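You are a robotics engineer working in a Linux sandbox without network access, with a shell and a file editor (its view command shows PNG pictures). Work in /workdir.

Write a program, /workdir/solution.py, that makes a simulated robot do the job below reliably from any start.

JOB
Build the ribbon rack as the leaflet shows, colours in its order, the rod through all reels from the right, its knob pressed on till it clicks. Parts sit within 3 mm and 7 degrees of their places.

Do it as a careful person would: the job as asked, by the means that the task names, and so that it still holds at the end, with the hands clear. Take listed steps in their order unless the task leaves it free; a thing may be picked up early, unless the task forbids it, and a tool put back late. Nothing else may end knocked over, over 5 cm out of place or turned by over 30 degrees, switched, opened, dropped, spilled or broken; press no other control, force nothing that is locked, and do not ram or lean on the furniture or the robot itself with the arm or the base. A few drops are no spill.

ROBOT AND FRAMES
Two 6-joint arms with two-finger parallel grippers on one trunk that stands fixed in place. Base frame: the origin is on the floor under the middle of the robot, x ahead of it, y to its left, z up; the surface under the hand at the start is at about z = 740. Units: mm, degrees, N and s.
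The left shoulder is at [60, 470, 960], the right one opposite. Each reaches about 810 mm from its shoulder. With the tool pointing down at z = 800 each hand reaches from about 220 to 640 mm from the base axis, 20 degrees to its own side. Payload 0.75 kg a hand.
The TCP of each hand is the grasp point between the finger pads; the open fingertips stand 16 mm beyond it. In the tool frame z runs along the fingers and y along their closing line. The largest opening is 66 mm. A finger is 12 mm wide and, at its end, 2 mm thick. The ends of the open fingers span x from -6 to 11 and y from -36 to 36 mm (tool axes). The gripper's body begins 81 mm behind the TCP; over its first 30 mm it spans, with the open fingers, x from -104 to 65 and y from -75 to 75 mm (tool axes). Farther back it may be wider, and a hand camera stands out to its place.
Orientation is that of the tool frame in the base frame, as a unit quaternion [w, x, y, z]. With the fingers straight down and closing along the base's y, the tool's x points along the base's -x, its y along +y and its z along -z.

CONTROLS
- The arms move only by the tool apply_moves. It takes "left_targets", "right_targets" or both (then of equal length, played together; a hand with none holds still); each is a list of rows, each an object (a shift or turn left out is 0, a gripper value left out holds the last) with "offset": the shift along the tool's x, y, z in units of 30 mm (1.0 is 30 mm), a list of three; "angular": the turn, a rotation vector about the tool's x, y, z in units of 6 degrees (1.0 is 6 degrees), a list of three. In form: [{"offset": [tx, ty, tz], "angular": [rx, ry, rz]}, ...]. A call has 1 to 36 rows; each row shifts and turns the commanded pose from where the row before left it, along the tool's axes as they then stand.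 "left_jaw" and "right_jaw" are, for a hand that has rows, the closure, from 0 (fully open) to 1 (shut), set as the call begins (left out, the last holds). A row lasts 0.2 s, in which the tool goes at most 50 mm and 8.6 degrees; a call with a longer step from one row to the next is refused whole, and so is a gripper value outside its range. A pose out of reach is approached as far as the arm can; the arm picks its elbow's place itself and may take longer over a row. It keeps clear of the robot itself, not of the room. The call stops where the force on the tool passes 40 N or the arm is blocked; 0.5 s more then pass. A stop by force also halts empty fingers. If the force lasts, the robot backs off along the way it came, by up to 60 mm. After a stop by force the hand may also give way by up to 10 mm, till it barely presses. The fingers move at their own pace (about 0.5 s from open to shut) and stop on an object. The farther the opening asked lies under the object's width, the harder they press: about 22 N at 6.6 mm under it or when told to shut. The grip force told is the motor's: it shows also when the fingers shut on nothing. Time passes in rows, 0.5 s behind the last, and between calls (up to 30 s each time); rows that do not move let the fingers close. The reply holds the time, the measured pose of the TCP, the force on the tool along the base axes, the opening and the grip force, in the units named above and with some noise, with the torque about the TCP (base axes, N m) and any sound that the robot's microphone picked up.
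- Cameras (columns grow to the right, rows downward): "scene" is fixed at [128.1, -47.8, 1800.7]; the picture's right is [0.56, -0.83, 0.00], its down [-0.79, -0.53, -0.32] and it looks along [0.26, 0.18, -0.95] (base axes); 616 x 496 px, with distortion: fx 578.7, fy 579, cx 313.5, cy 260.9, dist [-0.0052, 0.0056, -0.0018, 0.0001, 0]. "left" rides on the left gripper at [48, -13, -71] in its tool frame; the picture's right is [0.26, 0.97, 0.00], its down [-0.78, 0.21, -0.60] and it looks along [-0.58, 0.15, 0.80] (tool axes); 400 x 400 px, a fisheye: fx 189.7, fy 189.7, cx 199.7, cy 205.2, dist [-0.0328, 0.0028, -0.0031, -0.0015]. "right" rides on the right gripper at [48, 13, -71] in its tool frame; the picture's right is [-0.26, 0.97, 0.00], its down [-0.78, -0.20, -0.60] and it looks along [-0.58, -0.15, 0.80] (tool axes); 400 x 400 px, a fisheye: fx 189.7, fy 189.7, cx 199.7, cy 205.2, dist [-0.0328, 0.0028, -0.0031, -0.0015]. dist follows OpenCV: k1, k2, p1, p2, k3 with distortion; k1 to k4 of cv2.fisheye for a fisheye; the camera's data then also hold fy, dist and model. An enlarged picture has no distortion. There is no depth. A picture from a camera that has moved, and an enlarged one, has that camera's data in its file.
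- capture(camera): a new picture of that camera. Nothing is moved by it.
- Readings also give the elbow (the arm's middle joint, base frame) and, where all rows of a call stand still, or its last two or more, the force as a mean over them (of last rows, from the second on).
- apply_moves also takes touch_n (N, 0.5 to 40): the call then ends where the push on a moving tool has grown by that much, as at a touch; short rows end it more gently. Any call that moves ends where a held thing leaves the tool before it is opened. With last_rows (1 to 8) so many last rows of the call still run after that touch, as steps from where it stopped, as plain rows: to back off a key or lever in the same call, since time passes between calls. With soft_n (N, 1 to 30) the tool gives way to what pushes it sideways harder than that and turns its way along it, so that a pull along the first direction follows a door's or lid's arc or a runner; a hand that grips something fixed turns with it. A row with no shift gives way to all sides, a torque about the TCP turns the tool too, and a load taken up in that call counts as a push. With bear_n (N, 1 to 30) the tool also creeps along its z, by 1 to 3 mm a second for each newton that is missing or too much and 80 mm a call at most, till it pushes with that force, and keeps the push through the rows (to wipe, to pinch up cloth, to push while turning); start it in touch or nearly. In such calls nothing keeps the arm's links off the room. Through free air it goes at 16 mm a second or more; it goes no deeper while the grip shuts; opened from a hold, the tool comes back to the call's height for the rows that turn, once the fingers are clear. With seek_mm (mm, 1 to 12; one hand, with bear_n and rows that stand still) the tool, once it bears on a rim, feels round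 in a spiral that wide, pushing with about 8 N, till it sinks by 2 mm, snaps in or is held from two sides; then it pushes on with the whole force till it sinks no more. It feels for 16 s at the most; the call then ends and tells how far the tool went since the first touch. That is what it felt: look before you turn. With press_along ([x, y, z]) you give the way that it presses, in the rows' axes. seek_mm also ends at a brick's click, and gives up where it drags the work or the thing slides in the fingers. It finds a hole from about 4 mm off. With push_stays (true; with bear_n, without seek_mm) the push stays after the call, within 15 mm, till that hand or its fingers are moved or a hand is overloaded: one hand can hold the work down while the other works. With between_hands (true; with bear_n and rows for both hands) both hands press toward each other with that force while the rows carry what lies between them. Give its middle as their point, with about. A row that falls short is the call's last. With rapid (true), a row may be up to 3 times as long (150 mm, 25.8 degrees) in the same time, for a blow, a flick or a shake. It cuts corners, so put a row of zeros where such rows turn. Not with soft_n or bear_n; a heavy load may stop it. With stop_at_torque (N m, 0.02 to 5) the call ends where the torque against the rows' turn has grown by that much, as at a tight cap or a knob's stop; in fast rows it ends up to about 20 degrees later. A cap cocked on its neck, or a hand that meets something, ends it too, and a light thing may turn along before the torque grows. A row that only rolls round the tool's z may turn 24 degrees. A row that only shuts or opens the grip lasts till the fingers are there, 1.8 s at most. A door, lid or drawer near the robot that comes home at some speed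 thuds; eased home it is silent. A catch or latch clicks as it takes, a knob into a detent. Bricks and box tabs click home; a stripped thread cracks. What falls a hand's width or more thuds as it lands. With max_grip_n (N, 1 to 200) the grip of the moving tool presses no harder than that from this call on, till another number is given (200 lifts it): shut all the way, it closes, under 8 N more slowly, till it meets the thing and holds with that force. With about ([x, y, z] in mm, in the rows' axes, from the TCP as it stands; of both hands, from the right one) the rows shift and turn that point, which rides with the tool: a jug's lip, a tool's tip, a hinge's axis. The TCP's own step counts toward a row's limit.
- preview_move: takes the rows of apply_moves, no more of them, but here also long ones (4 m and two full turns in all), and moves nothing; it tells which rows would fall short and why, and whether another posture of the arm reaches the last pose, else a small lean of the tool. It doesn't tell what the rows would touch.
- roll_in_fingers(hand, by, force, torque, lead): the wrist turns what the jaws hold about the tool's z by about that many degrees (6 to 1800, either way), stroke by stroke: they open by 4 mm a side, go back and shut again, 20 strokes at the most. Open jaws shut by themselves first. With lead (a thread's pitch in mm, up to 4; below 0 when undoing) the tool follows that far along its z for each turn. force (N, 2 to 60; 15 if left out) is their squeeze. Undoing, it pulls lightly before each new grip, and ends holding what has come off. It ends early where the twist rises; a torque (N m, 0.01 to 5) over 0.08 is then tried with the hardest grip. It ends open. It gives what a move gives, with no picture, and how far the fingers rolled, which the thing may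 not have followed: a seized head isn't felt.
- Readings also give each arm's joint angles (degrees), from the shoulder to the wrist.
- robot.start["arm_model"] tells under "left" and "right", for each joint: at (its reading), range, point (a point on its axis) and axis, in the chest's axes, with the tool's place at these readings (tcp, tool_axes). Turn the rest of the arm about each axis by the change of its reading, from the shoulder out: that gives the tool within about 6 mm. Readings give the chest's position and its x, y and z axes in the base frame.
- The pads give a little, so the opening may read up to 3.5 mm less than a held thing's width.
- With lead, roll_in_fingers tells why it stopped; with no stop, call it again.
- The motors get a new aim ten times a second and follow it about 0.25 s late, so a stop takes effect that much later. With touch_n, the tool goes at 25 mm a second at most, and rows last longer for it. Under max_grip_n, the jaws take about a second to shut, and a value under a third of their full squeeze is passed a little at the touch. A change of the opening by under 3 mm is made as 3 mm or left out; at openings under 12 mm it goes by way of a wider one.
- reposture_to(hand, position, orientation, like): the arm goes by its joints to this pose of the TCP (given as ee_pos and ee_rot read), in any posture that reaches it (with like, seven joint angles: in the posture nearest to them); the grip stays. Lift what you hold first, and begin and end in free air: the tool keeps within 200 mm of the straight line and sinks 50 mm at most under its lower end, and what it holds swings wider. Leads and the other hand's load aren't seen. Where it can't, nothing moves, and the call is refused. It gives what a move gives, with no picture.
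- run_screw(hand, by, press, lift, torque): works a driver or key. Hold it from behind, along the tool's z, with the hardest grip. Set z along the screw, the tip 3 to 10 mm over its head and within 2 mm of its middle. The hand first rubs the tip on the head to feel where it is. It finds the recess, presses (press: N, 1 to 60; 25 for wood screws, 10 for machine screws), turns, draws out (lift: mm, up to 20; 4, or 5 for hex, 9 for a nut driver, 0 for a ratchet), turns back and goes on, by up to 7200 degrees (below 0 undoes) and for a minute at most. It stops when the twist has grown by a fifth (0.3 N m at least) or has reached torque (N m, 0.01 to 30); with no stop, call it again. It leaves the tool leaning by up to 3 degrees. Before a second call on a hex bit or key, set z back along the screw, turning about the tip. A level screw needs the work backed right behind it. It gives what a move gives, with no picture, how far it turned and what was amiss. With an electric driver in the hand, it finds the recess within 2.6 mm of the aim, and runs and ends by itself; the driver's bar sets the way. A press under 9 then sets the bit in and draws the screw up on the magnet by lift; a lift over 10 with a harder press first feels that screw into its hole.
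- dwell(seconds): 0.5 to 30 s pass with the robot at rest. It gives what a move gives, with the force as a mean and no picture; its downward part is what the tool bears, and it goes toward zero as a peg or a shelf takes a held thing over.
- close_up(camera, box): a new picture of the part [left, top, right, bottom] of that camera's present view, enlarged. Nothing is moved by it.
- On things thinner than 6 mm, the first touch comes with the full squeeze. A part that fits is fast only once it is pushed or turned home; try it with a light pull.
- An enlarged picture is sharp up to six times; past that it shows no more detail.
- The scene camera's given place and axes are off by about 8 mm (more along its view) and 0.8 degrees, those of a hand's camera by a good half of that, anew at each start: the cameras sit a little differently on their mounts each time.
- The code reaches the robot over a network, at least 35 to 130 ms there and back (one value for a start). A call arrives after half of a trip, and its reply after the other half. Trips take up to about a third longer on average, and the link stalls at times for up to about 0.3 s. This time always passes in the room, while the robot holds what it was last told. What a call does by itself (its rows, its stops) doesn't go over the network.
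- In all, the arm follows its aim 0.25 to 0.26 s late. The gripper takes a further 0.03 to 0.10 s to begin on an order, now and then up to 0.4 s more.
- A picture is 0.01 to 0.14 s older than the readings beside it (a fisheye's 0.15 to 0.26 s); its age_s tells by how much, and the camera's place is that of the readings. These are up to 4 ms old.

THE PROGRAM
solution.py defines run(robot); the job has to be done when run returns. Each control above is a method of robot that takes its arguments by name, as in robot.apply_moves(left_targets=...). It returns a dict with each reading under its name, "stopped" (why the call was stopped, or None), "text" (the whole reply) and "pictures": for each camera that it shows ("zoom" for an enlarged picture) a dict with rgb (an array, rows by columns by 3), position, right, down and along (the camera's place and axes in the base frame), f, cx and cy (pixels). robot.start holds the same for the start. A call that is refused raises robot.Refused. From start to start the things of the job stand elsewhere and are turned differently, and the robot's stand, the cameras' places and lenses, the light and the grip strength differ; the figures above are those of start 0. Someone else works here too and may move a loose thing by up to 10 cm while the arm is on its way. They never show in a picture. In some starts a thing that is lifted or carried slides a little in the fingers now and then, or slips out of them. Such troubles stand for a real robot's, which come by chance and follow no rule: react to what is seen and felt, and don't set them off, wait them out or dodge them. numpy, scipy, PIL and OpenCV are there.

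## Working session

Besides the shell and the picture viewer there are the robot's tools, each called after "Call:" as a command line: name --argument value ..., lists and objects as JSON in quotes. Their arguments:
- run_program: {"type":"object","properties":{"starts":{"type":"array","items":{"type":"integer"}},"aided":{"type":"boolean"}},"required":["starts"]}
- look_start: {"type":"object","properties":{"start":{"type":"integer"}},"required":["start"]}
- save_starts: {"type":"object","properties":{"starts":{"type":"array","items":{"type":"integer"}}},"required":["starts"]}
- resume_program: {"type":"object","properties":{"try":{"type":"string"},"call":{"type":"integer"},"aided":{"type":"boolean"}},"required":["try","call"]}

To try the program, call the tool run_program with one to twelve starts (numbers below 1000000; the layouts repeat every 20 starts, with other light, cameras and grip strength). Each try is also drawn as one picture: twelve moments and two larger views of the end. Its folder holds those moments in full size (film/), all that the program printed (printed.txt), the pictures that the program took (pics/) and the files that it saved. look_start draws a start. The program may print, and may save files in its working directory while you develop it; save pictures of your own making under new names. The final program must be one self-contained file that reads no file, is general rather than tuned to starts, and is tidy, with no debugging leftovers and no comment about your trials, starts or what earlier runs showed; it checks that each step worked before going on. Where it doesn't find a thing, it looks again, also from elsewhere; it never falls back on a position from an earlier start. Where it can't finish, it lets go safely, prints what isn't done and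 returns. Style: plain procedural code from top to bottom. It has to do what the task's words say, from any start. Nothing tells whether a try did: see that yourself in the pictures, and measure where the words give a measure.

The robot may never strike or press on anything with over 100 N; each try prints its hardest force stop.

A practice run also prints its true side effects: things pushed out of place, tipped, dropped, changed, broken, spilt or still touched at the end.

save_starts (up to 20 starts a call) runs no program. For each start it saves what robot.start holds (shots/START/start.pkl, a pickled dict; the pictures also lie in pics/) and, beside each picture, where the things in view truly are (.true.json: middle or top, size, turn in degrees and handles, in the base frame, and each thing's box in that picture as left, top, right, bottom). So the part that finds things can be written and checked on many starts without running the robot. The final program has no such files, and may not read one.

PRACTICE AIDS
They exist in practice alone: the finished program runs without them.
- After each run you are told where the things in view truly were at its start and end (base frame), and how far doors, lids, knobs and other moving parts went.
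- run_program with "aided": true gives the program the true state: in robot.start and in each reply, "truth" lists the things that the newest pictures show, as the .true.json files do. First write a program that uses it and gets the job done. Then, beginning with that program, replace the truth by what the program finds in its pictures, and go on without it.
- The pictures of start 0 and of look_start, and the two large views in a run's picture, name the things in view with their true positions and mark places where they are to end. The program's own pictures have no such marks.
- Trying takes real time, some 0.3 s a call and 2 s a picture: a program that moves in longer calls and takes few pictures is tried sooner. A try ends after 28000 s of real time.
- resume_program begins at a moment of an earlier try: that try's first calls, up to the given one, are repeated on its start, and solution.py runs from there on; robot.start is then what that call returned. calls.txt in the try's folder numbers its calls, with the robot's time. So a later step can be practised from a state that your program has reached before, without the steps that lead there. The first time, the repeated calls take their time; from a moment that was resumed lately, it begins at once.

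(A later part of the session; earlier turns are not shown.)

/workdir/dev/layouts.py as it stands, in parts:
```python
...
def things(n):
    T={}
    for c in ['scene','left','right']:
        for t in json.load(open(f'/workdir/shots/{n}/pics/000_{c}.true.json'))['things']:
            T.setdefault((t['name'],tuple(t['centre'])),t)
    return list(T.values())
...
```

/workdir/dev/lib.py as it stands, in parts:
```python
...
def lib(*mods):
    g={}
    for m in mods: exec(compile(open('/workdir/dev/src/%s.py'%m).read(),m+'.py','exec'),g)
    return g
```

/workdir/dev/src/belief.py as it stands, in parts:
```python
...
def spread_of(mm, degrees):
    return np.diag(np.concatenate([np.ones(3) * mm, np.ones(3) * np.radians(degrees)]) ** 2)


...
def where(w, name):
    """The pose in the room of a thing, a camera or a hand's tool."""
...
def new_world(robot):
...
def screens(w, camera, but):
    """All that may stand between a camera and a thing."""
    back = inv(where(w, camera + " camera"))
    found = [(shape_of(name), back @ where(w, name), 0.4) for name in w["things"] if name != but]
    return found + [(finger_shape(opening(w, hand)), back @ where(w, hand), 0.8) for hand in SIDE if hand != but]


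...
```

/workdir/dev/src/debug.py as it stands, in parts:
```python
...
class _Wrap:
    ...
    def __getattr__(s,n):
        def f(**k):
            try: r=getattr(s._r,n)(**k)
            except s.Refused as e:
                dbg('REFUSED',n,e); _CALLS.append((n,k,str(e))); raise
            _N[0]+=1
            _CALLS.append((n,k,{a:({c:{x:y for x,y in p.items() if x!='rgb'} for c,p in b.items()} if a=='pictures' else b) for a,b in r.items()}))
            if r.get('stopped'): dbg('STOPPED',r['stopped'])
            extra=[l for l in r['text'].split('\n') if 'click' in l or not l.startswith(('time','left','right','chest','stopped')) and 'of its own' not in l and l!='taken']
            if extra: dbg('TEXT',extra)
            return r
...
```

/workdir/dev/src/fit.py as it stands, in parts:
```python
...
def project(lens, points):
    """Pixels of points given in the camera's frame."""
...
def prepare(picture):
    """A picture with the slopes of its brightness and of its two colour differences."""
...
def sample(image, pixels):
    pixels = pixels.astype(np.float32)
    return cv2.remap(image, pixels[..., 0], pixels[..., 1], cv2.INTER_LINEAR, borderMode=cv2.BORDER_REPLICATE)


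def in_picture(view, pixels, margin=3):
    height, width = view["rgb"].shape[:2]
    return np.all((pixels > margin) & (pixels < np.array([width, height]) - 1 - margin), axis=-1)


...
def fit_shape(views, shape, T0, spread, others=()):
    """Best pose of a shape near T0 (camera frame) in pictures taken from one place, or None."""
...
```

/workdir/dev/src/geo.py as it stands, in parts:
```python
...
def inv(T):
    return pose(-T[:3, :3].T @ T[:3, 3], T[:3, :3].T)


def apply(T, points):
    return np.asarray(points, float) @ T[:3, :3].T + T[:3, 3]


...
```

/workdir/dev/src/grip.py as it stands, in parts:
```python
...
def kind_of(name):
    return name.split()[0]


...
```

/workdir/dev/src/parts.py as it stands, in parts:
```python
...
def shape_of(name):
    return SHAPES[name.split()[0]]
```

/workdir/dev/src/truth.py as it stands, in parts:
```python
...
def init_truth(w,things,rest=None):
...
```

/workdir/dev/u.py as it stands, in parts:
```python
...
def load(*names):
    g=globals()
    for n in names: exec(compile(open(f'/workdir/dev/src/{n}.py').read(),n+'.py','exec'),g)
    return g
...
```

```bash
cd /workdir/dev; cat src/steps.py
```

```text
# ---------------------------------------------------------------- putting the parts in

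ROD_Z = SLOT_FLOOR + HOLE_Z
SEAT = {"end 0": shift(END_X[0], 0, SLOT_FLOOR), "end 1": shift(END_X[1], 0, SLOT_FLOOR),
        **{"divider %d" % k: shift(x, ROD_Y, SLOT_FLOOR) for k, x in enumerate(DIVIDER_X)},
        **{"reel " + colour: shift(x, ROD_Y, REEL_Z) for colour, x in BAY_X.items()},
        "rod": shift(84.5, ROD_Y, ROD_Z), "knob": shift(-95, ROD_Y, ROD_Z),
        "bar": shift(0, NOTCH_Y, SLOT_FLOOR + NOTCH_Z + 6)}


def in_rack(w, hand, T):
    """The tool pose at which the part in a hand has the pose T in the rack."""
    return carrying(w, hand, where(w, "base") @ T)


def take(w, hand, name, grips, goals, clear, limits):
    """Lifts a part with the grip that suits one of its poses in the rack best, and returns that pose."""
    ready(w, hand)
    anchor(w, hand)
    base = where(w, "base")
    score, grip, goal = best_grip(w, hand, name, grips, [base @ T for T in goals], clear)
    if score < -10:
        raise Trouble("the %s hand cannot get at the %s" % (hand, name))
    grasp(w, hand, name, grip, clear, limits)
    move(w, hand, [raised(where(w, hand), 30)], 40)
    check_grip(w, hand)
    return inv(base) @ goal


def rolled(w, hand, seat, rise):
    """The seat of the round part in a hand, rolled so that the hand comes from above, as far as it can reach."""
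    def worth(T):
        _, back, down = (T @ inv(w["value"][held(w, hand)]))[:3, 2] * [1, 1, -1]
        return min(room_at(hand, raised(in_rack(w, hand, T), rise)), 15) - 20 * abs(np.arctan2(back, down))

    return max((seat @ turn(EX, a) for a in range(-180, 180, 4)), key=worth)


def see_work(w, hand, corners, names=(), camera=None):
    """Looks at a part of the rack, and at how the part in the hand stands to it."""
    check_grip(w, hand)
    name, camera = held(w, hand), camera or hand
    view = snap(w, camera, apply(where(w, "base"), corners))
    if not observe(w, camera, [view], "base"):
        raise Lost("base")
    if not see_held(w, camera, view, name):
        raise Trouble("the camera does not show the %s in the fingers" % name)
    for other in names:
        observe(w, camera, [view], other)


def line_up(w, hand, T, point, limits, degrees=1.2):
    """Brings a point of the part in a hand to where it is when the part has the pose T in the rack."""
    return settle(w, hand, in_rack(w, hand, T), where(w, "base"), limits, apply(w["value"][held(w, hand)], point), degrees)


def check_seat(w, hand, name, spread, corners):
    """Looks at a part that was let go, and returns how it stands to its seat."""
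    jostle(w, "base")
    hang(w, name, "base", w["value"][name], spread)
    if not all(look(w, hand, apply(where(w, "base"), corners), ["base", name])):
        raise Lost(name)
    return inv(SEAT[name]) @ w["value"][name]


def seat_plate(w, name):
    """Sets an end or a divider in its slot: the front corner goes in first and finds the slot's end."""
    hand, seat = "left", SEAT[name]
    half, height, lean = (46, 66, 4) if kind_of(name) == "end" else (30, 62, 6)
    corner, foot = -half * EY, np.array([-half * EY, half * EY])
    region = box_corners(seat[0, 3] + np.array([-45, 45]), (-58, 50), (0, 75))

    def leaning(back, depth, degrees=lean):
        return seat @ shift(0, back - half, BASE_TOP - SLOT_FLOOR - depth) @ turn(EX, degrees) @ shift(y=half)

    if held(w, hand) != name:
        take(w, hand, name, [grip_at((0, 0, height), 90, tilt) for tilt in (22, 28, 34, 16, 40)], [leaning(3, 0)], 8, (2, 1, 2))
    travel(w, hand, in_rack(w, hand, leaning(3, -30)))
    for _ in range(4):
        see_work(w, hand, region)
        move(w, hand, [in_rack(w, hand, leaning(3, -6))], 40)
        see_work(w, hand, region)
        line_up(w, hand, leaning(3, -5), corner, (0.6, 1.5, 3))
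        move(w, hand, [in_rack(w, hand, T) for T in (
            leaning(3, 5), leaning(-1.5, 5.5), leaning(-1, 8, 0), leaning(0, 11.5, 0))], 20)
        jostle(w, "base")
        loosen(w, name, 3 * slip_of(w, name))
        see_work(w, hand, region)
        if apply(between(w, "base", name), foot)[:, 2].max() < SLOT_FLOOR + 4.5:
            break
        move(w, hand, [raised(where(w, hand), 25)], 40)
    else:
        raise Trouble("the %s does not go into its slot" % name)
    release(w, hand, 6, "base")
    move(w, hand, [raised(where(w, hand), 40), drawn_in(hand, where(w, "base") @ shift(20, 0, 45) @ between(w, "base", hand))])
    w["value"][name] = seat
    off = check_seat(w, hand, name, spread_of([0.3, 0.7, 2], [3, 1.5, 0.4]), region)
    if apply(off, foot)[:, 2].max() > 2.5:
        raise Trouble("the %s is not down in its slot" % name)


REEL_GRIPS = {"red": ((3, -5), (3, 0), (3, 5), (4, 10)), "purple": ((-3, 15), (-3, 20), (-3, 10))}


def seat_reel(w, name):
    """Lowers a reel, held across its width, between its two plates."""
    hand, seat = "left", SEAT[name]
    x = seat[0, 3]
    plates = [n for n in SEAT if kind_of(n) in ("end", "divider") and abs(SEAT[n][0, 3] - x) < 20]
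    region = box_corners((x - 45, x + 45), (-58, 58), (0, 110))
    if held(w, hand) != name:
        ways = REEL_GRIPS.get(name.split()[1], ((0, 8), (0, 14), (0, 0), (0, -8)))
        grips = [turn(EX, lean) @ grip_at((dx, 0, 1), 0, tilt) for dx, tilt in ways for lean in (0, 10, 20, -10)]
        take(w, hand, name, grips, [seat @ turn(EX, a) for a in (0, 10, -10, 20, -20)], 8, (1.5, 1, 1.5))
    seat = rolled(w, hand, seat, 85)
    travel(w, hand, in_rack(w, hand, raised(seat, 85)))
    for _ in range(4):
        see_work(w, hand, region, plates)
        move(w, hand, [in_rack(w, hand, raised(seat, 70))], 40)
        see_work(w, hand, region, plates)
        faces = [apply(w["value"][n], [THICKNESS[kind_of(n)] / 2 * np.sign(x - SEAT[n][0, 3]), 0, 73])[0] for n in plates]
        above = shift(np.mean(faces) - x) @ seat
        line_up(w, hand, raised(above, 69), -29 * seat[2, :3], (0.6, 2, 4))
        move(w, hand, [in_rack(w, hand, raised(above, 50))], 25)
        see_work(w, hand, region)
        if between(w, "base", name)[2, 3] < REEL_Z + 55:
            break
        move(w, hand, [raised(where(w, hand), 22)], 40)
    else:
        raise Trouble("the %s does not go between its plates" % name)
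    move(w, hand, [in_rack(w, hand, raised(seat, 25))], 30)
    move(w, hand, [in_rack(w, hand, raised(seat, -0.5))], 30)
    release(w, hand, 8, "base")
    move(w, hand, [where(w, hand) @ shift(z=-15), lifted(hand, where(w, hand) @ shift(z=-15), 45)])
    w["value"][name] = SEAT[name]
    off = check_seat(w, hand, name, spread_of([1, 1.5, 2], [0.01, 1.5, 1.5]), region)
    if np.abs(off[:3, 3]).max() > 3:
        raise Trouble("the %s does not sit on its ribs" % name)


def rattle(w):
    """Allows for the rack having been touched: the ends lean in their slots, and the base slides."""
    jostle(w, "base")
    for name in ("end 0", "end 1"):
        loosen(w, name, spread_of([0.2, 0.2, 0.1], [0.05, 2, 0.1]))


ROD_TIP = -ROD_LENGTH * EX
ROD_GRIPS = [turn(EX, lean) @ grip_at((9, 0, 0), 180, tilt) for lean in (0, 15, -15) for tilt in (25, 15, 35)]


def rod_tip(w):
    return apply(between(w, "base", "rod"), ROD_TIP)


def thread_rod(w, name):
    """Holds the rod by its head and feeds it through the rack from the right, a bay at a time."""
    hand = "right"
    if held(w, hand) != name:
        take(w, hand, name, ROD_GRIPS, [SEAT[name] @ turn(EX, a) for a in (0, 15, -15)], 9, (1.5, 1.5, 1.5))
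    seat = rolled(w, hand, SEAT[name], 0)

    def tip_at(x, dy=0.0, dz=0.0):
        return shift(x + ROD_LENGTH - seat[0, 3], dy, dz) @ seat

    def see_tip():
        rattle(w)
        see_work(w, hand, box_corners((0, rod_tip(w)[0] + 150), (-58, 58), (0, 84)), ["end 1"], "left")
        if rod_tip(w)[0] > 60:
            look(w, hand, apply(where(w, "base"), box_corners((84, 150), (-30, 58), (0, 84))), ["end 1", name])

    travel(w, hand, in_rack(w, hand, tip_at(115, 0, 10)))
    base = where(w, "base")
    watch(w, "left", apply(base, (80, ROD_Y, ROD_Z)), base[:3, :3] @ [0.1, 1, -0.7], gripper(in_rack(w, hand, seat), 42))
    see_tip()
    for _ in range(5):
        move(w, hand, [in_rack(w, hand, tip_at(92))], 30)
        see_tip()
        line_up(w, hand, tip_at(91), ROD_TIP, (3, 1, 1), 0.8)
        move(w, hand, [in_rack(w, hand, tip_at(72, 0, 1))], 20)
        see_tip()
        if rod_tip(w)[0] < 78:
            break
    else:
        raise Trouble("the rod does not find the first hole")
    drift = np.zeros(2)
    for x in (56, 31, 0, -31, -62, -102):
        for aside in ((0, 0.5), (0, 2.5), (2, 1), (-2, 1), (0, -2)):
            move(w, hand, [in_rack(w, hand, tip_at(x, *(aside - drift)))], 20)
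            jostle(w, "base", 3, 1)
            if not look(w, "left", corners_of(w, "base"), ["base"])[0]:
                raise Lost("base")
            if rod_tip(w)[0] < x + 6:
                drift += 0.7 * ((between(w, "base", name) - seat)[1:3, 3] - aside)
                break
            move(w, hand, [in_rack(w, hand, tip_at(rod_tip(w)[0] + 10))], 20)
        else:
            raise Trouble("the rod does not get through")
    rattle(w)
    watch(w, "left", apply(base, (-95, ROD_Y, ROD_Z)), base[:3, :3] @ [0.3, 1, -0.7])
    see_work(w, hand, box_corners((-110, -30), (-58, 58), (0, 84)), ["end 0"], "left")
    if between(w, "base", name)[0, 3] > seat[0, 3] + 2.5:
        raise Trouble("the rod is not home")


STIFFNESS = np.array([1.35, 4.3, 4.1, 1.15, 2.1, 0.2])
MOST_LEAD = np.radians(7.1)


def squeeze(w, pushes, bias):
    """One step of pressing: each hand is kept at a pose and leads it by as much as its force takes.
    Tells whether the arms could press harder."""
    aims, spare = {}, True
    for hand, (goal, force) in pushes.items():
        q = reading_for(w, hand, goal)
        T, points, axes = chain(hand, q)
        lead = np.radians(np.cross(axes, apply(T, PINCH) - points) @ force / 1000 / STIFFNESS)
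        bias[hand] = bias[hand] + 0.5 * (q - w["joints"][hand])
        share = min(1, MOST_LEAD / np.abs(lead + bias[hand] + q - w["joints"][hand]).max())
        aims[hand] = [q + lead_of(hand, q)[0] + share * lead + bias[hand]] * 3
        spare = spare and share > 0.85
    command(w, aims)
    return spare


def press_knob(w, name):
    """Sets the knob on the rod's tip and presses it home against the right hand, which holds the rod's head."""
    hand = "left"
    region = box_corners((-130, -30), (-58, 58), (0, 84))
    if held(w, hand) != name:
        grips = [turn(EY, -90) @ grip_at((0, 0, 2), yaw, tilt) for tilt in (42, 38, 34) for yaw in range(-180, 180, 15)]
        take(w, hand, name, grips, [SEAT[name] @ turn(EX, a) for a in range(-180, 180, 15)], 10, (1.5, 1.5, 1.5))
    seat = rolled(w, hand, SEAT[name], 20)
    travel(w, hand, in_rack(w, hand, shift(-35, 0, 15) @ seat))
    for x in (-26, -19):
        see_work(w, hand, region, ["end 0", "rod"])
        move(w, hand, [in_rack(w, hand, shift(x) @ seat)], 30)
    see_work(w, hand, region, ["end 0", "rod"])
    line_up(w, hand, shift(-19) @ seat, 10 * EX, (2.5, 0.9, 0.9))
    move(w, hand, [in_rack(w, hand, shift(-2) @ seat)], 15)
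    rattle(w)
    see_work(w, hand, region, ["end 0"])
    axis, holding = where(w, "base")[:3, 0], where(w, "right")
    bias = {h: np.zeros(6) for h in SIDE}
    for force in range(2, 29, 2):
        along = between(w, "base", name)[0, 3] - seat[0, 3]
        pushes = {hand: (in_rack(w, hand, shift(along) @ seat), force * axis), "right": (holding, -force * axis)}
        spare = squeeze(w, pushes, bias)
        clicked = any(sound in w["reply"]["text"] for sound in ("snap", "click"))
        if clicked or not spare:
            break
    command(w, {h: led(w, h, [w["joints"][h]] * 3) for h in SIDE})
    if not clicked:
        raise Trouble("the knob does not click home")
    release(w, hand, 8, "base")
    hang(w, name, "rod", inv(SEAT["rod"]) @ SEAT[name], spread_of([0.2, 0.5, 0.5], [0.01, 1, 1]))
    move(w, hand, [where(w, hand) @ shift(z=-30)])


def centre_rod(w):
    """The rod drags the reels and tips the plates. It is run to the left stop, where all lie the same
    way, and then drawn back to the middle."""
    base, reels = where(w, "base"), ["reel " + colour for colour in BAY_X]
    region = box_corners((-110, 100), (-58, 58), (0, 84))
    watch(w, "left", apply(base, (-30, ROD_Y, ROD_Z)), base[:3, :3] @ [0.1, 1, -1.5])
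    for x in (-3.5, 0.3, 0.3, None):
        jostle(w, "base", 2, 0.7)
        rattle(w)
        for name in reels:
            hang(w, name, "base", SEAT[name], spread_of([2, 0.7, 0.7], [0.01, 1.5, 1.5]))
        see_work(w, "right", region, ["knob", "end 0", "end 1"] + reels, "left")
        if x is not None:
            step = x + SEAT["knob"][0, 3] - between(w, "base", "knob")[0, 3]
            settle(w, "right", pose(step * base[:3, 0]) @ where(w, "right"), base, (0.6, 3, 3), degrees=3, tries=5)
    release(w, "right", 8, "base")
    move(w, "right", [where(w, "right") @ shift(z=-30)])


def lay_bar(w, name):
    """Lays the guide bar in the notches of the two ends."""
    hand = "right"
    region = box_corners((-100, 100), (-58, 20), (0, 100))
    if held(w, hand) != name:
        grips = [grip_at((0, 0, 2.5), yaw, tilt) for tilt in (15, 25, 5, 35) for yaw in (0, 180)]
        take(w, hand, name, grips, [SEAT[name], SEAT[name] @ turn(EZ, 180)], 9, (3, 1.5, 1.5))
    seat = max((SEAT[name], SEAT[name] @ turn(EZ, 180)), key=lambda T: room_at(hand, in_rack(w, hand, T)))
    travel(w, hand, in_rack(w, hand, raised(seat, 35)))
    for _ in range(4):
        see_work(w, hand, region, ["end 0", "end 1"])
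        move(w, hand, [in_rack(w, hand, raised(seat, 18))], 30)
        see_work(w, hand, region, ["end 0", "end 1"])
        line_up(w, hand, raised(seat, 18), np.zeros(3), (0.8, 0.7, 3), 0.8)
        move(w, hand, [in_rack(w, hand, raised(seat, -1))], 20)
        see_work(w, hand, region)
        if apply(between(w, "base", name), [80 * EX, -80 * EX])[:, 2].max() < seat[2, 3] + 4:
            break
        move(w, hand, [raised(where(w, hand), 25)], 40)
    else:
        raise Trouble("the bar does not go into its notches")
    release(w, hand, 4, "base")
    move(w, hand, [lifted(hand, where(w, hand), 50)])
    w["value"][name] = seat
    check_seat(w, hand, name, spread_of([2, 1, 2], [1, 1, 0.5]), region)
```

```bash
cd /workdir/dev; cat lib.py mont.py layouts.py; ls ../shots/0 ../shots/0/pics; python3 mont.py 3 1 ../shots/{0,1,2,3,4,5}/pics/*scene.png
```

```text
import pickle,sys,numpy as np
np.set_printoptions(precision=2,suppress=True,linewidth=200)
def lib(*mods):
    g={}
    for m in mods: exec(compile(open('/workdir/dev/src/%s.py'%m).read(),m+'.py','exec'),g)
    return g
import sys
from PIL import Image
def mont(files,cols,out='/workdir/dev/v.png',scale=1.0):
    ims=[Image.open(f).convert('RGB') if isinstance(f,str) else Image.fromarray(f) for f in files]
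    ims=[i.resize((int(i.width*scale),int(i.height*scale)),Image.LANCZOS) if scale!=1 else i for i in ims]
    w=max(i.width for i in ims);h=max(i.height for i in ims)
    rows=(len(ims)+cols-1)//cols
    W=Image.new('RGB',(w*cols,h*rows))
    for k,i in enumerate(ims): W.paste(i,((k%cols)*w,(k//cols)*h))
    W.save(out)
if __name__=='__main__':
    mont(sys.argv[3:],int(sys.argv[1]),scale=float(sys.argv[2]))
import json,numpy as np,cv2
def things(n):
    T={}
    for c in ['scene','left','right']:
        for t in json.load(open(f'/workdir/shots/{n}/pics/000_{c}.true.json'))['things']:
            T.setdefault((t['name'],tuple(t['centre'])),t)
    return list(T.values())
if __name__=='__main__':
    S=0.33
    W=np.full((4*250,5*400,3),255,np.uint8)
    names=set()
    for n in range(20):
        im=np.full((250,400,3),255,np.uint8)
        P=lambda x,y:(int(200-y*S),int(250-x*S))
        for s in (470,-470): cv2.circle(im,P(60,s),int(595*S),(200,200,200),1)
        for t in things(n):
            names.add((t['name'],tuple(t['size'])))
            a=np.radians(t['yaw']);sx,sy,sz=t['size']
            if 'reel' in t['name'] and 'satin' in t['name']: sx,sy=24,58
            if t['name']=='reel rod': sx,sy=10,202
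            u=np.array([np.cos(a),np.sin(a)]);v=np.array([-u[1],u[0]])
            c=np.array(t['centre'][:2])
            pts=np.array([P(*(c+i*u*sx/2+j*v*sy/2)) for i,j in[(-1,-1),(1,-1),(1,1),(-1,1)]])
            col={'ribbon rack base':(180,100,255),'reel rod':(0,160,220),'guide bar':(0,0,120),'rod knob':(0,0,0)}.get(t['name'],(50,120,50))
            cv2.polylines(im,[pts],True,col,1,cv2.LINE_AA)
            if t['name']=='ribbon rack base': cv2.circle(im,P(*(c-v*45)),3,col,-1)
        cv2.putText(im,str(n),(5,20),0,0.6,(0,0,0));cv2.rectangle(im,(0,0),(399,249),(0,0,0))
        W[n//5*250:n//5*250+250,n%5*400:n%5*400+400]=im
    cv2.imwrite('/workdir/dev/v.png',W);print(names)
../shots/0:
pics
start.pkl

../shots/0/pics:
000_left.json
000_left.png
000_left.true.json
000_right.json
000_right.png
000_right.true.json
000_scene.json
000_scene.png
000_scene.true.json
```

View /workdir/dev/v.png

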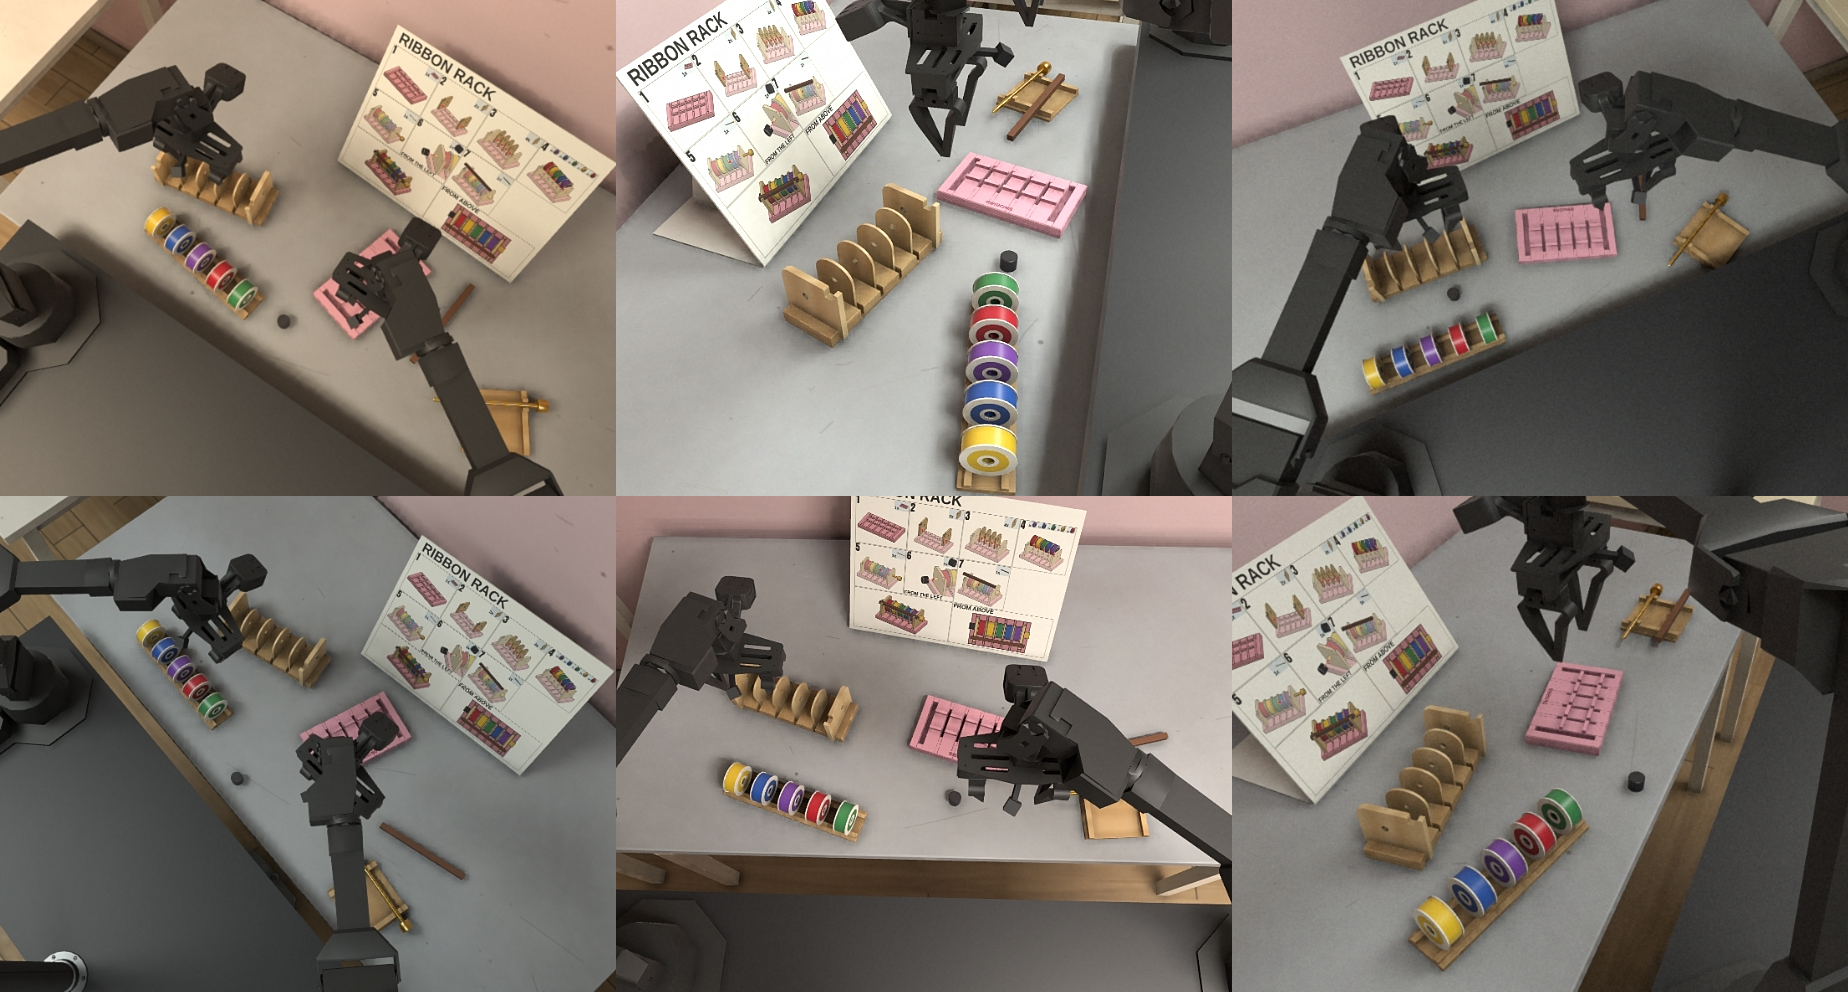

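```bash
cd /workdir/dev; python3 mont.py 4 0.78 ../shots/{6,7,8,9,10,11,12,13,14,15,16,17,18,19}/pics/*scene.png; ls ../runs | tr '\n' ' '; cat ../shots/0/pics/000_scene.true.json | head -c 2500
```

```text
002_start12 003_start12 004_start15 005_start0 005_start13 005_start2 006_start3 007_start3 008_start15 008_start17 008_start8 009_start15 009_start17 010_start17 011_start15 011_start8 012_start15 012_start8 013_start8 014_start8 015_start8 016_start8 017_start8 018_start8 019_start15 020_start0 020_start1 020_start10 020_start13 020_start14 020_start2 020_start3 020_start4 020_start5 020_start6 020_start7 020_start9 {"time_s": 0.0, "things": [{"name": "ribbon rack base", "centre": [445.0, 25.0, 752.0], "size": [200.0, 116.0, 24.0], "yaw": 164.0, "tilt": 0, "foot_top_z": [740.0, 764.0], "box": [313, 228, 431, 340]}, {"name": "rack end", "centre": [430.0, 492.0, 784.0], "size": [9.0, 92.0, 76.0], "yaw": -81.0, "tilt": 0, "foot_top_z": [746.0, 822.0], "box": [150, 150, 180, 186]}, {"name": "rack divider", "centre": [436.0, 453.0, 783.0], "size": [4.0, 60.0, 73.0], "yaw": -81.0, "tilt": 0, "foot_top_z": [746.0, 819.0], "box": [179, 156, 197, 186]}, {"name": "rack divider", "centre": [443.0, 413.0, 783.0], "size": [4.0, 60.0, 73.0], "yaw": -81.0, "tilt": 0, "foot_top_z": [746.0, 819.0], "box": [195, 162, 210, 194]}, {"name": "rack divider", "centre": [449.0, 374.0, 783.0], "size": [4.0, 60.0, 73.0], "yaw": -81.0, "tilt": 0, "foot_top_z": [746.0, 819.0], "box": [214, 174, 232, 201]}, {"name": "rack divider", "centre": [455.0, 334.0, 783.0], "size": [4.0, 60.0, 73.0], "yaw": -81.0, "tilt": 0, "foot_top_z": [746.0, 819.0], "box": [232, 173, 250, 210]}, {"name": "rack end", "centre": [461.0, 295.0, 784.0], "size": [9.0, 92.0, 76.0], "yaw": -81.0, "tilt": 0, "foot_top_z": [746.0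, 822.0], "box": [245, 171, 273, 226]}, {"name": "red satin reel", "centre": [292.0, 263.0, 778.0], "size": [58.0, 58.0, 24.0], "yaw": 82.0, "tilt": 90, "foot_top_z": [749.0, 807.0], "box": [205, 260, 237, 293]}, {"name": "yellow satin reel", "centre": [314.0, 424.0, 778.0], "size": [58.0, 58.0, 24.0], "yaw": 82.0, "tilt": 90, "foot_top_z": [749.0, 807.0], "box": [144, 206, 176, 238]}, {"name": "green satin reel", "centre": [285.0, 210.0, 778.0], "size": [58.0, 58.0, 24.0], "yaw": 83.0, "tilt": 90, "foot_top_z": [749.0, 807.0], "box": [227, 278, 258, 311]}, {"name": "blue satin reel", "centre": [307.0, 370.0, 778.0], "size": [58.0, 58.0, 24.0], "yaw": 82.0, "tilt": 90, "foot_top_z": [749.0, 807.0], "box": [164, 224, 196, 256]}, {"name": "purple satin reel", "centre": [300.0, 317.0, 778.0], "size": [58.0, 58.0, 24.0], "yaw": 82.0, "tilt": 90, "foot_top_z": [749.0, 807.0], "box": [185, 242, 216, 274]}, {"name": "reel rod", "centre": [370.0, -266.0, 760.0], "size": [24.0, 24.0, 202.0], "yaw": 29.0, "tilt": 90, "foot_top_z": [748.0, 772.0], "box": [432, 397, 549, 414]}, {"name": "guide bar", "centre": [454.0, -126.0, 746.0], "size": [190.0, 12.0, 12.0], "yaw": 173.0, "tilt": 0, "foot_top_z": [740.0, 752.0], "box": [410, 283, 476, 364]}, {"name": "rod knob", "centre": [291.0, 123.0, 750.0], "size": [24.0, 24.
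```

View /workdir/dev/v.png

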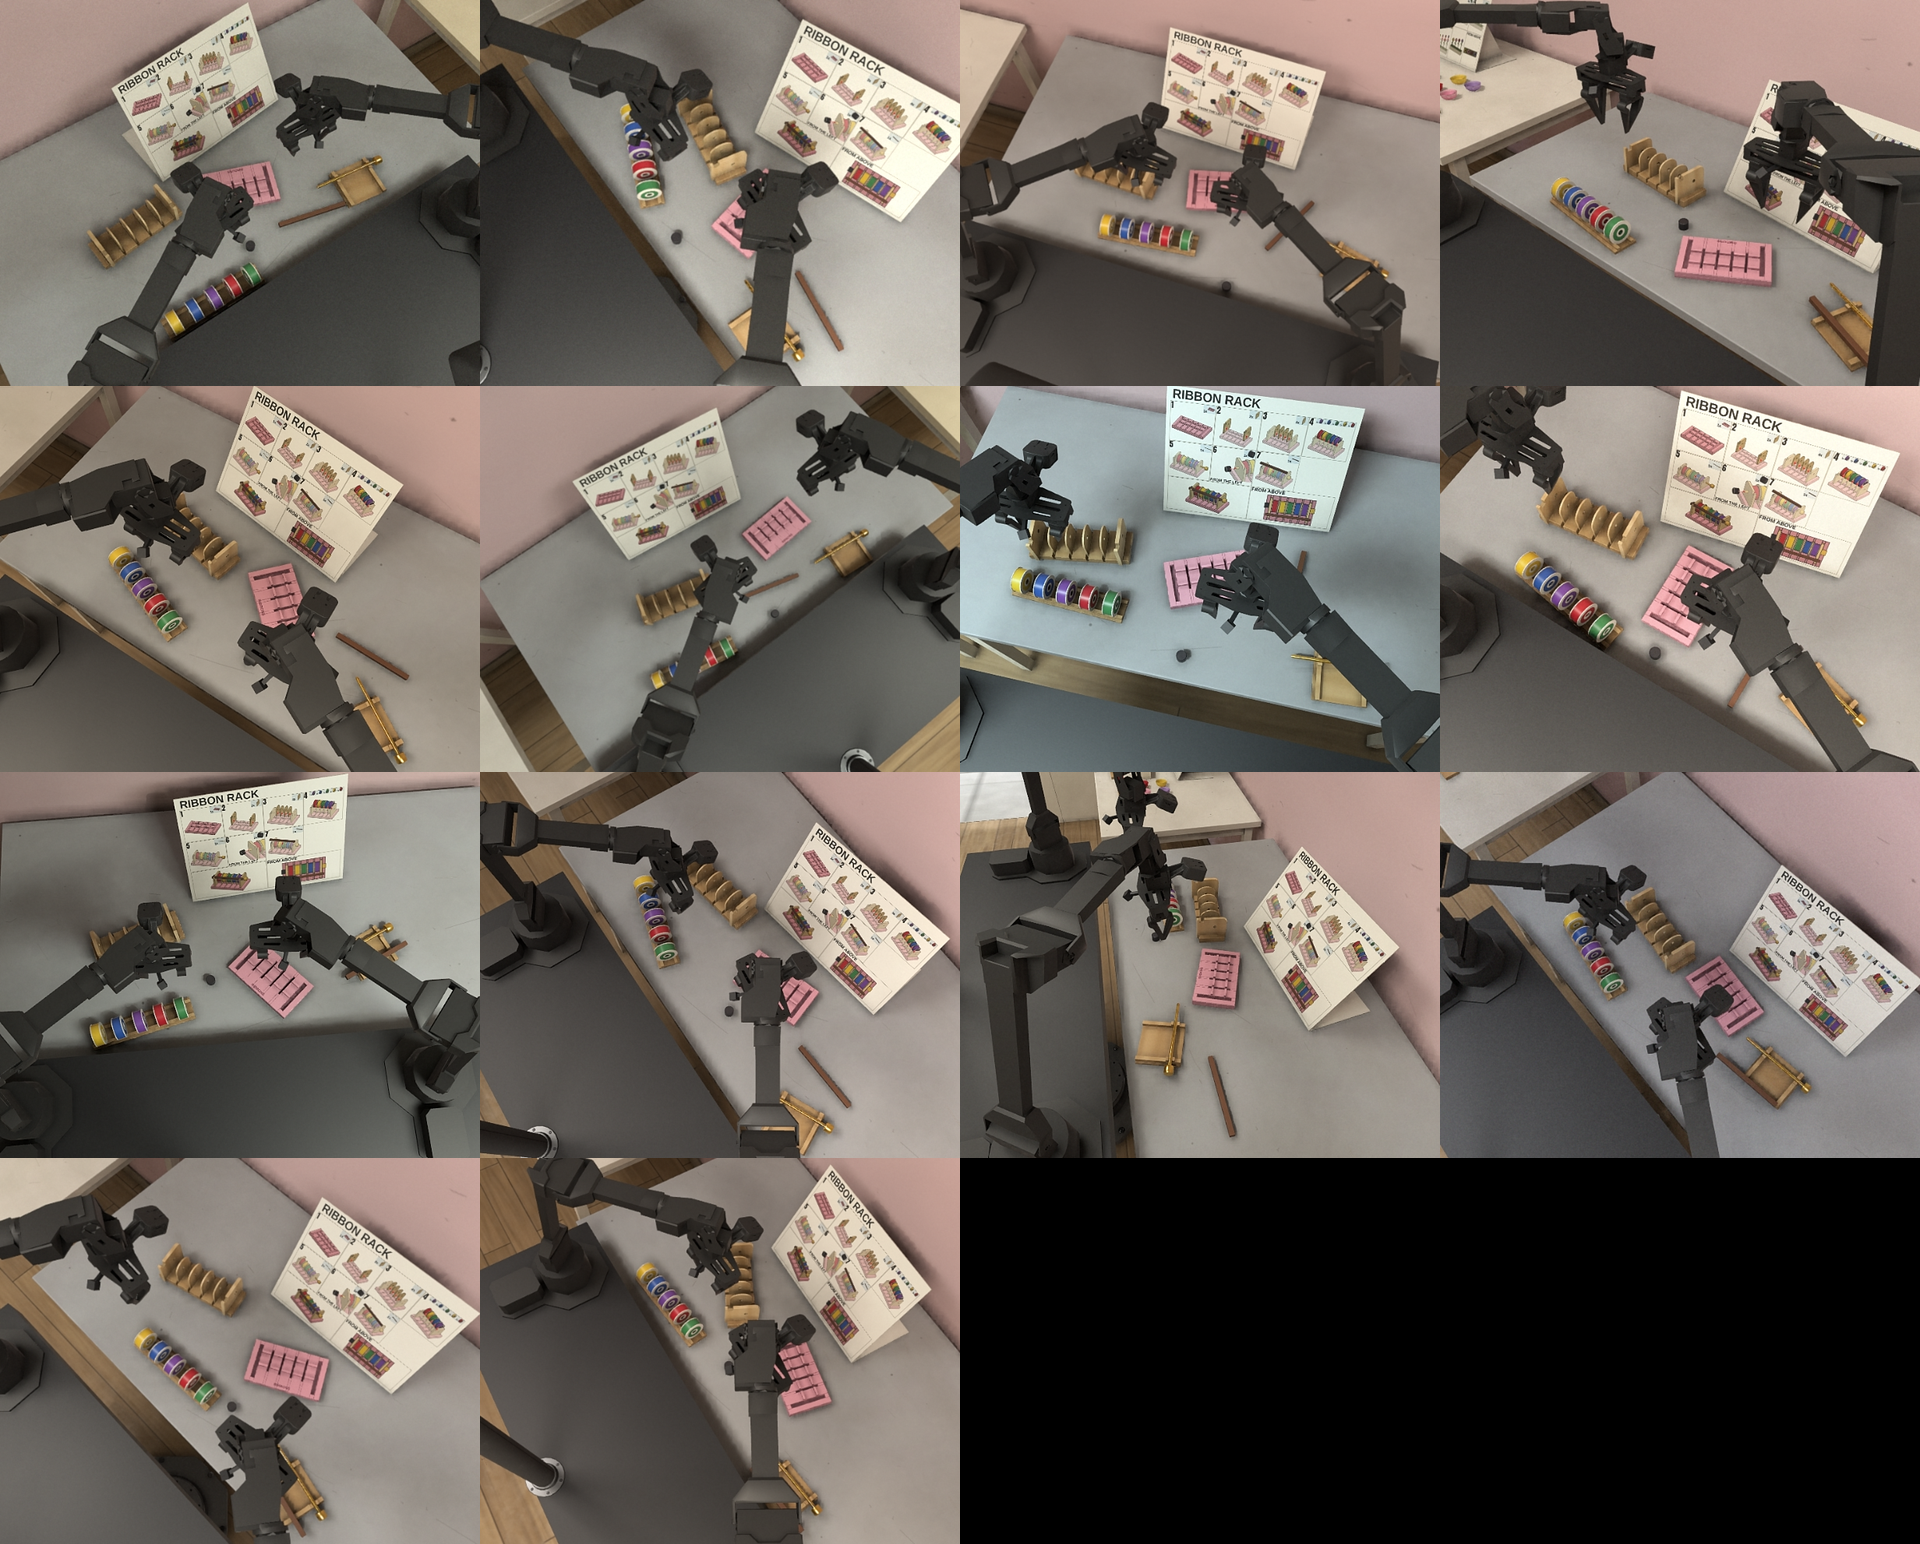

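```bash
cd /workdir/dev; cat > t_col.py <<'E'
from lib import *
from layouts import things
import cv2, json
g=lib('geo','shape','parts','fit','belief','room','move','grip','site','truth'); globals().update(g)
class R: pass
out={}
for n in range(20):
    r=R(); r.start=pickle.load(open(f'../shots/{n}/start.pkl','rb'))
    w=new_world(r)
    try: init_truth(w,things(n))
    except Exception as e: print(n,'truth',repr(e)); continue
    for cam in ('scene','left','right'):
        pic=r.start['pictures'][cam]; view=prepare(pic); back=inv(where(w,cam+' camera'))
        logs=np.log(cv2.GaussianBlur(pic['rgb'].astype(np.float32),(0,0),.8)+6)
        F=np.stack([logs.mean(2),logs[...,0]-logs[...,1],(logs[...,0]+logs[...,1])/2-logs[...,2]],2).astype(np.float32)
        G=np.array([(x,y,740) for x in range(240,580,10) for y in range(-400,480,10)]); px=project(view,apply(back,G)); px=px[in_picture(view,px)]
        S=sample(F,px[None])[0]; ref=np.median(S[S[:,0]>=np.percentile(S[:,0],40)],axis=0)
        out.setdefault('ref',[]).append(ref); out.setdefault('table',[]).append(np.percentile(S-ref,25,axis=0))
        if cam!='scene': continue
        for name in w['things']:
            k=kind_of(name)
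            P={'base':[(x,y,18) for x in(-90,-62,0,62,90) for y in(-50,-35,50)],'bar':[(x,0,0) for x in range(-80,81,10)],'knob':[(0,0,0)],'rod':[(x,0,0) for x in range(-170,12,10)],'rest':[(x,0,4) for x in range(-30,31,10)],'reel':[(0,0,27.5),(0,8,26),(0,-8,26)],'end':[(0,0,40),(0,20,60),(0,-20,30)],'divider':[(0,0,60),(0,15,50),(0,-15,50)]}.get(k)
            if P is None: continue
            T=back@where(w,name)
            f=fit_shape([view],shape_of(name),T,spread_of([6,6,4],1),screens(w,cam,name))
            if not f or f['match']<.35: continue
            px=project(view,apply(f['pose'],P))
            out.setdefault(name if k=='reel' else k,[]).append(np.median(sample(F,px[None])[0],axis=0)-ref)
for k,v in out.items():
    v=np.array(v); print(k,len(v),'med',np.median(v,0),'lo',np.percentile(v,10,0),'hi',np.percentile(v,90,0))
E
time python3 t_col.py
```

```text
ref 60 med [5.03 0.02 0.06] lo [ 4.92 -0.02  0.  ] hi [5.17 0.06 0.1 ]
table 60 med [-0.67 -0.   -0.  ] lo [-1.07 -0.01 -0.01] hi [-0.44 -0.   -0.  ]
end 36 med [-0.4   0.19  0.4 ] lo [-0.79  0.15  0.36] hi [-0.06  0.23  0.5 ]
divider 75 med [-0.49  0.19  0.42] lo [-0.76  0.14  0.29] hi [-0.2   0.23  0.49]
reel yellow 19 med [-0.1   0.16  1.06] lo [-0.34  0.12  0.9 ] hi [-0.02  0.18  1.15]
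reel blue 19 med [-0.44 -0.34 -0.7 ] lo [-0.65 -0.4  -0.75] hi [-0.31 -0.17 -0.36]
reel purple 19 med [-0.3   0.39 -0.43] lo [-0.88  0.23 -0.45] hi [-0.19  0.41  0.1 ]
reel red 20 med [-0.52  1.1   0.44] lo [-0.6   0.41  0.2 ] hi [-0.39  1.17  0.47]
reel green 19 med [-0.43 -0.53  0.15] lo [-0.57 -0.56  0.14] hi [-0.34 -0.34  0.21]
knob 20 med [-0.88  0.03 -0.  ] lo [-0.95  0.01 -0.02] hi [-0.75  0.05  0.01]
rod 17 med [-0.39  0.19  0.54] lo [-0.67  0.1   0.23] hi [-0.21  0.24  0.73]
bar 18 med [-0.64  0.31  0.37] lo [-0.84  0.01  0.03] hi [-0.55  0.34  0.42]
base 15 med [0.1  0.32 0.08] lo [-0.02  0.24  0.05] hi [0.19 0.33 0.09]
rest 12 med [-0.19  0.21  0.45] lo [-0.45  0.2   0.42] hi [-0.13  0.23  0.48]
real	0m35.523s
user	0m34.259s
sys	0m1.170s
```

```bash
cd /workdir/dev; python3 - <<'E'
import json
from layouts import things
for n in range(20):
    print(n,[(t['name'],t['centre'],t['size'],t['yaw'],t['tilt']) for t in things(n) if not any(k in t['name'] for k in ('rack','reel','rod','bar'))])
E
ls ../runs/002_start12/pics ../runs/003_start12/pics | head -40
```

```text
0 [('slotted stand', [446.0, 393.0, 750.0], [240.0, 80.0, 20.0], -81.0, 0)]
1 [('slotted stand', [485.0, 202.0, 750.0], [240.0, 80.0, 20.0], -109.0, 0)]
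2 [('slotted stand', [442.0, 273.0, 750.0], [240.0, 80.0, 20.0], -91.0, 0)]
3 []
4 [('slotted stand', [559.0, 329.0, 750.0], [240.0, 80.0, 20.0], -109.0, 0)]
5 []
6 []
7 []
8 []
9 []
10 []
11 [('slotted stand', [454.0, 120.0, 750.0], [240.0, 80.0, 20.0], -105.0, 0)]
12 []
13 [('slotted stand', [423.0, 387.0, 750.0], [240.0, 80.0, 20.0], -84.0, 0)]
14 []
15 []
16 []
17 []
18 []
19 []
../runs/002_start12/pics:
000_left.json
000_left.png
000_right.json
000_right.png
000_scene.json
000_scene.png
001_zoom.json
001_zoom.png
002_zoom.json
002_zoom.png
003_zoom.json
003_zoom.png
004_zoom.json
004_zoom.png
005_zoom.json
005_zoom.png
006_zoom.json
006_zoom.png

../runs/003_start12/pics:
000_left.json
000_left.png
000_right.json
000_right.png
000_scene.json
000_scene.png
050_zoom.json
050_zoom.png
051_zoom.json
051_zoom.png
052_zoom.json
052_zoom.png
053_zoom.json
053_zoom.png
054_right.json
054_right.png
055_zoom.json
055_zoom.png
056_zoom.json
```

```bash
cd /workdir/dev; cat ../runs/002_start12/pics/001_zoom.json; echo; cat ../shots/12/pics/000_scene.json; echo; python3 mont.py 2 1.5 ../runs/002_start12/pics/00{1,2}_zoom.png ../shots/12/pics/000_scene.png ../shots/5/pics/000_scene.png
```

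```text
{"position": [93.6, -50.1, 1751.2], "right": [0.2184, -0.9759, 0.0], "down": [-0.902, -0.2018, -0.3817], "along": [0.3725, 0.0834, -0.9243], "f": 2777.1, "cx": 206.0, "cy": 1236.4, "age_s": 0.074}
{"position": [93.6, -50.1, 1751.2], "right": [0.2184, -0.9759, 0.0], "down": [-0.902, -0.2018, -0.3817], "along": [0.3725, 0.0834, -0.9243], "f": 585.7, "cx": 313.5, "cy": 260.9, "fy": 586.0, "dist": [-0.0052, 0.0056, -0.0018, 0.0001, 0], "model": "radial", "age_s": 0.05}
```

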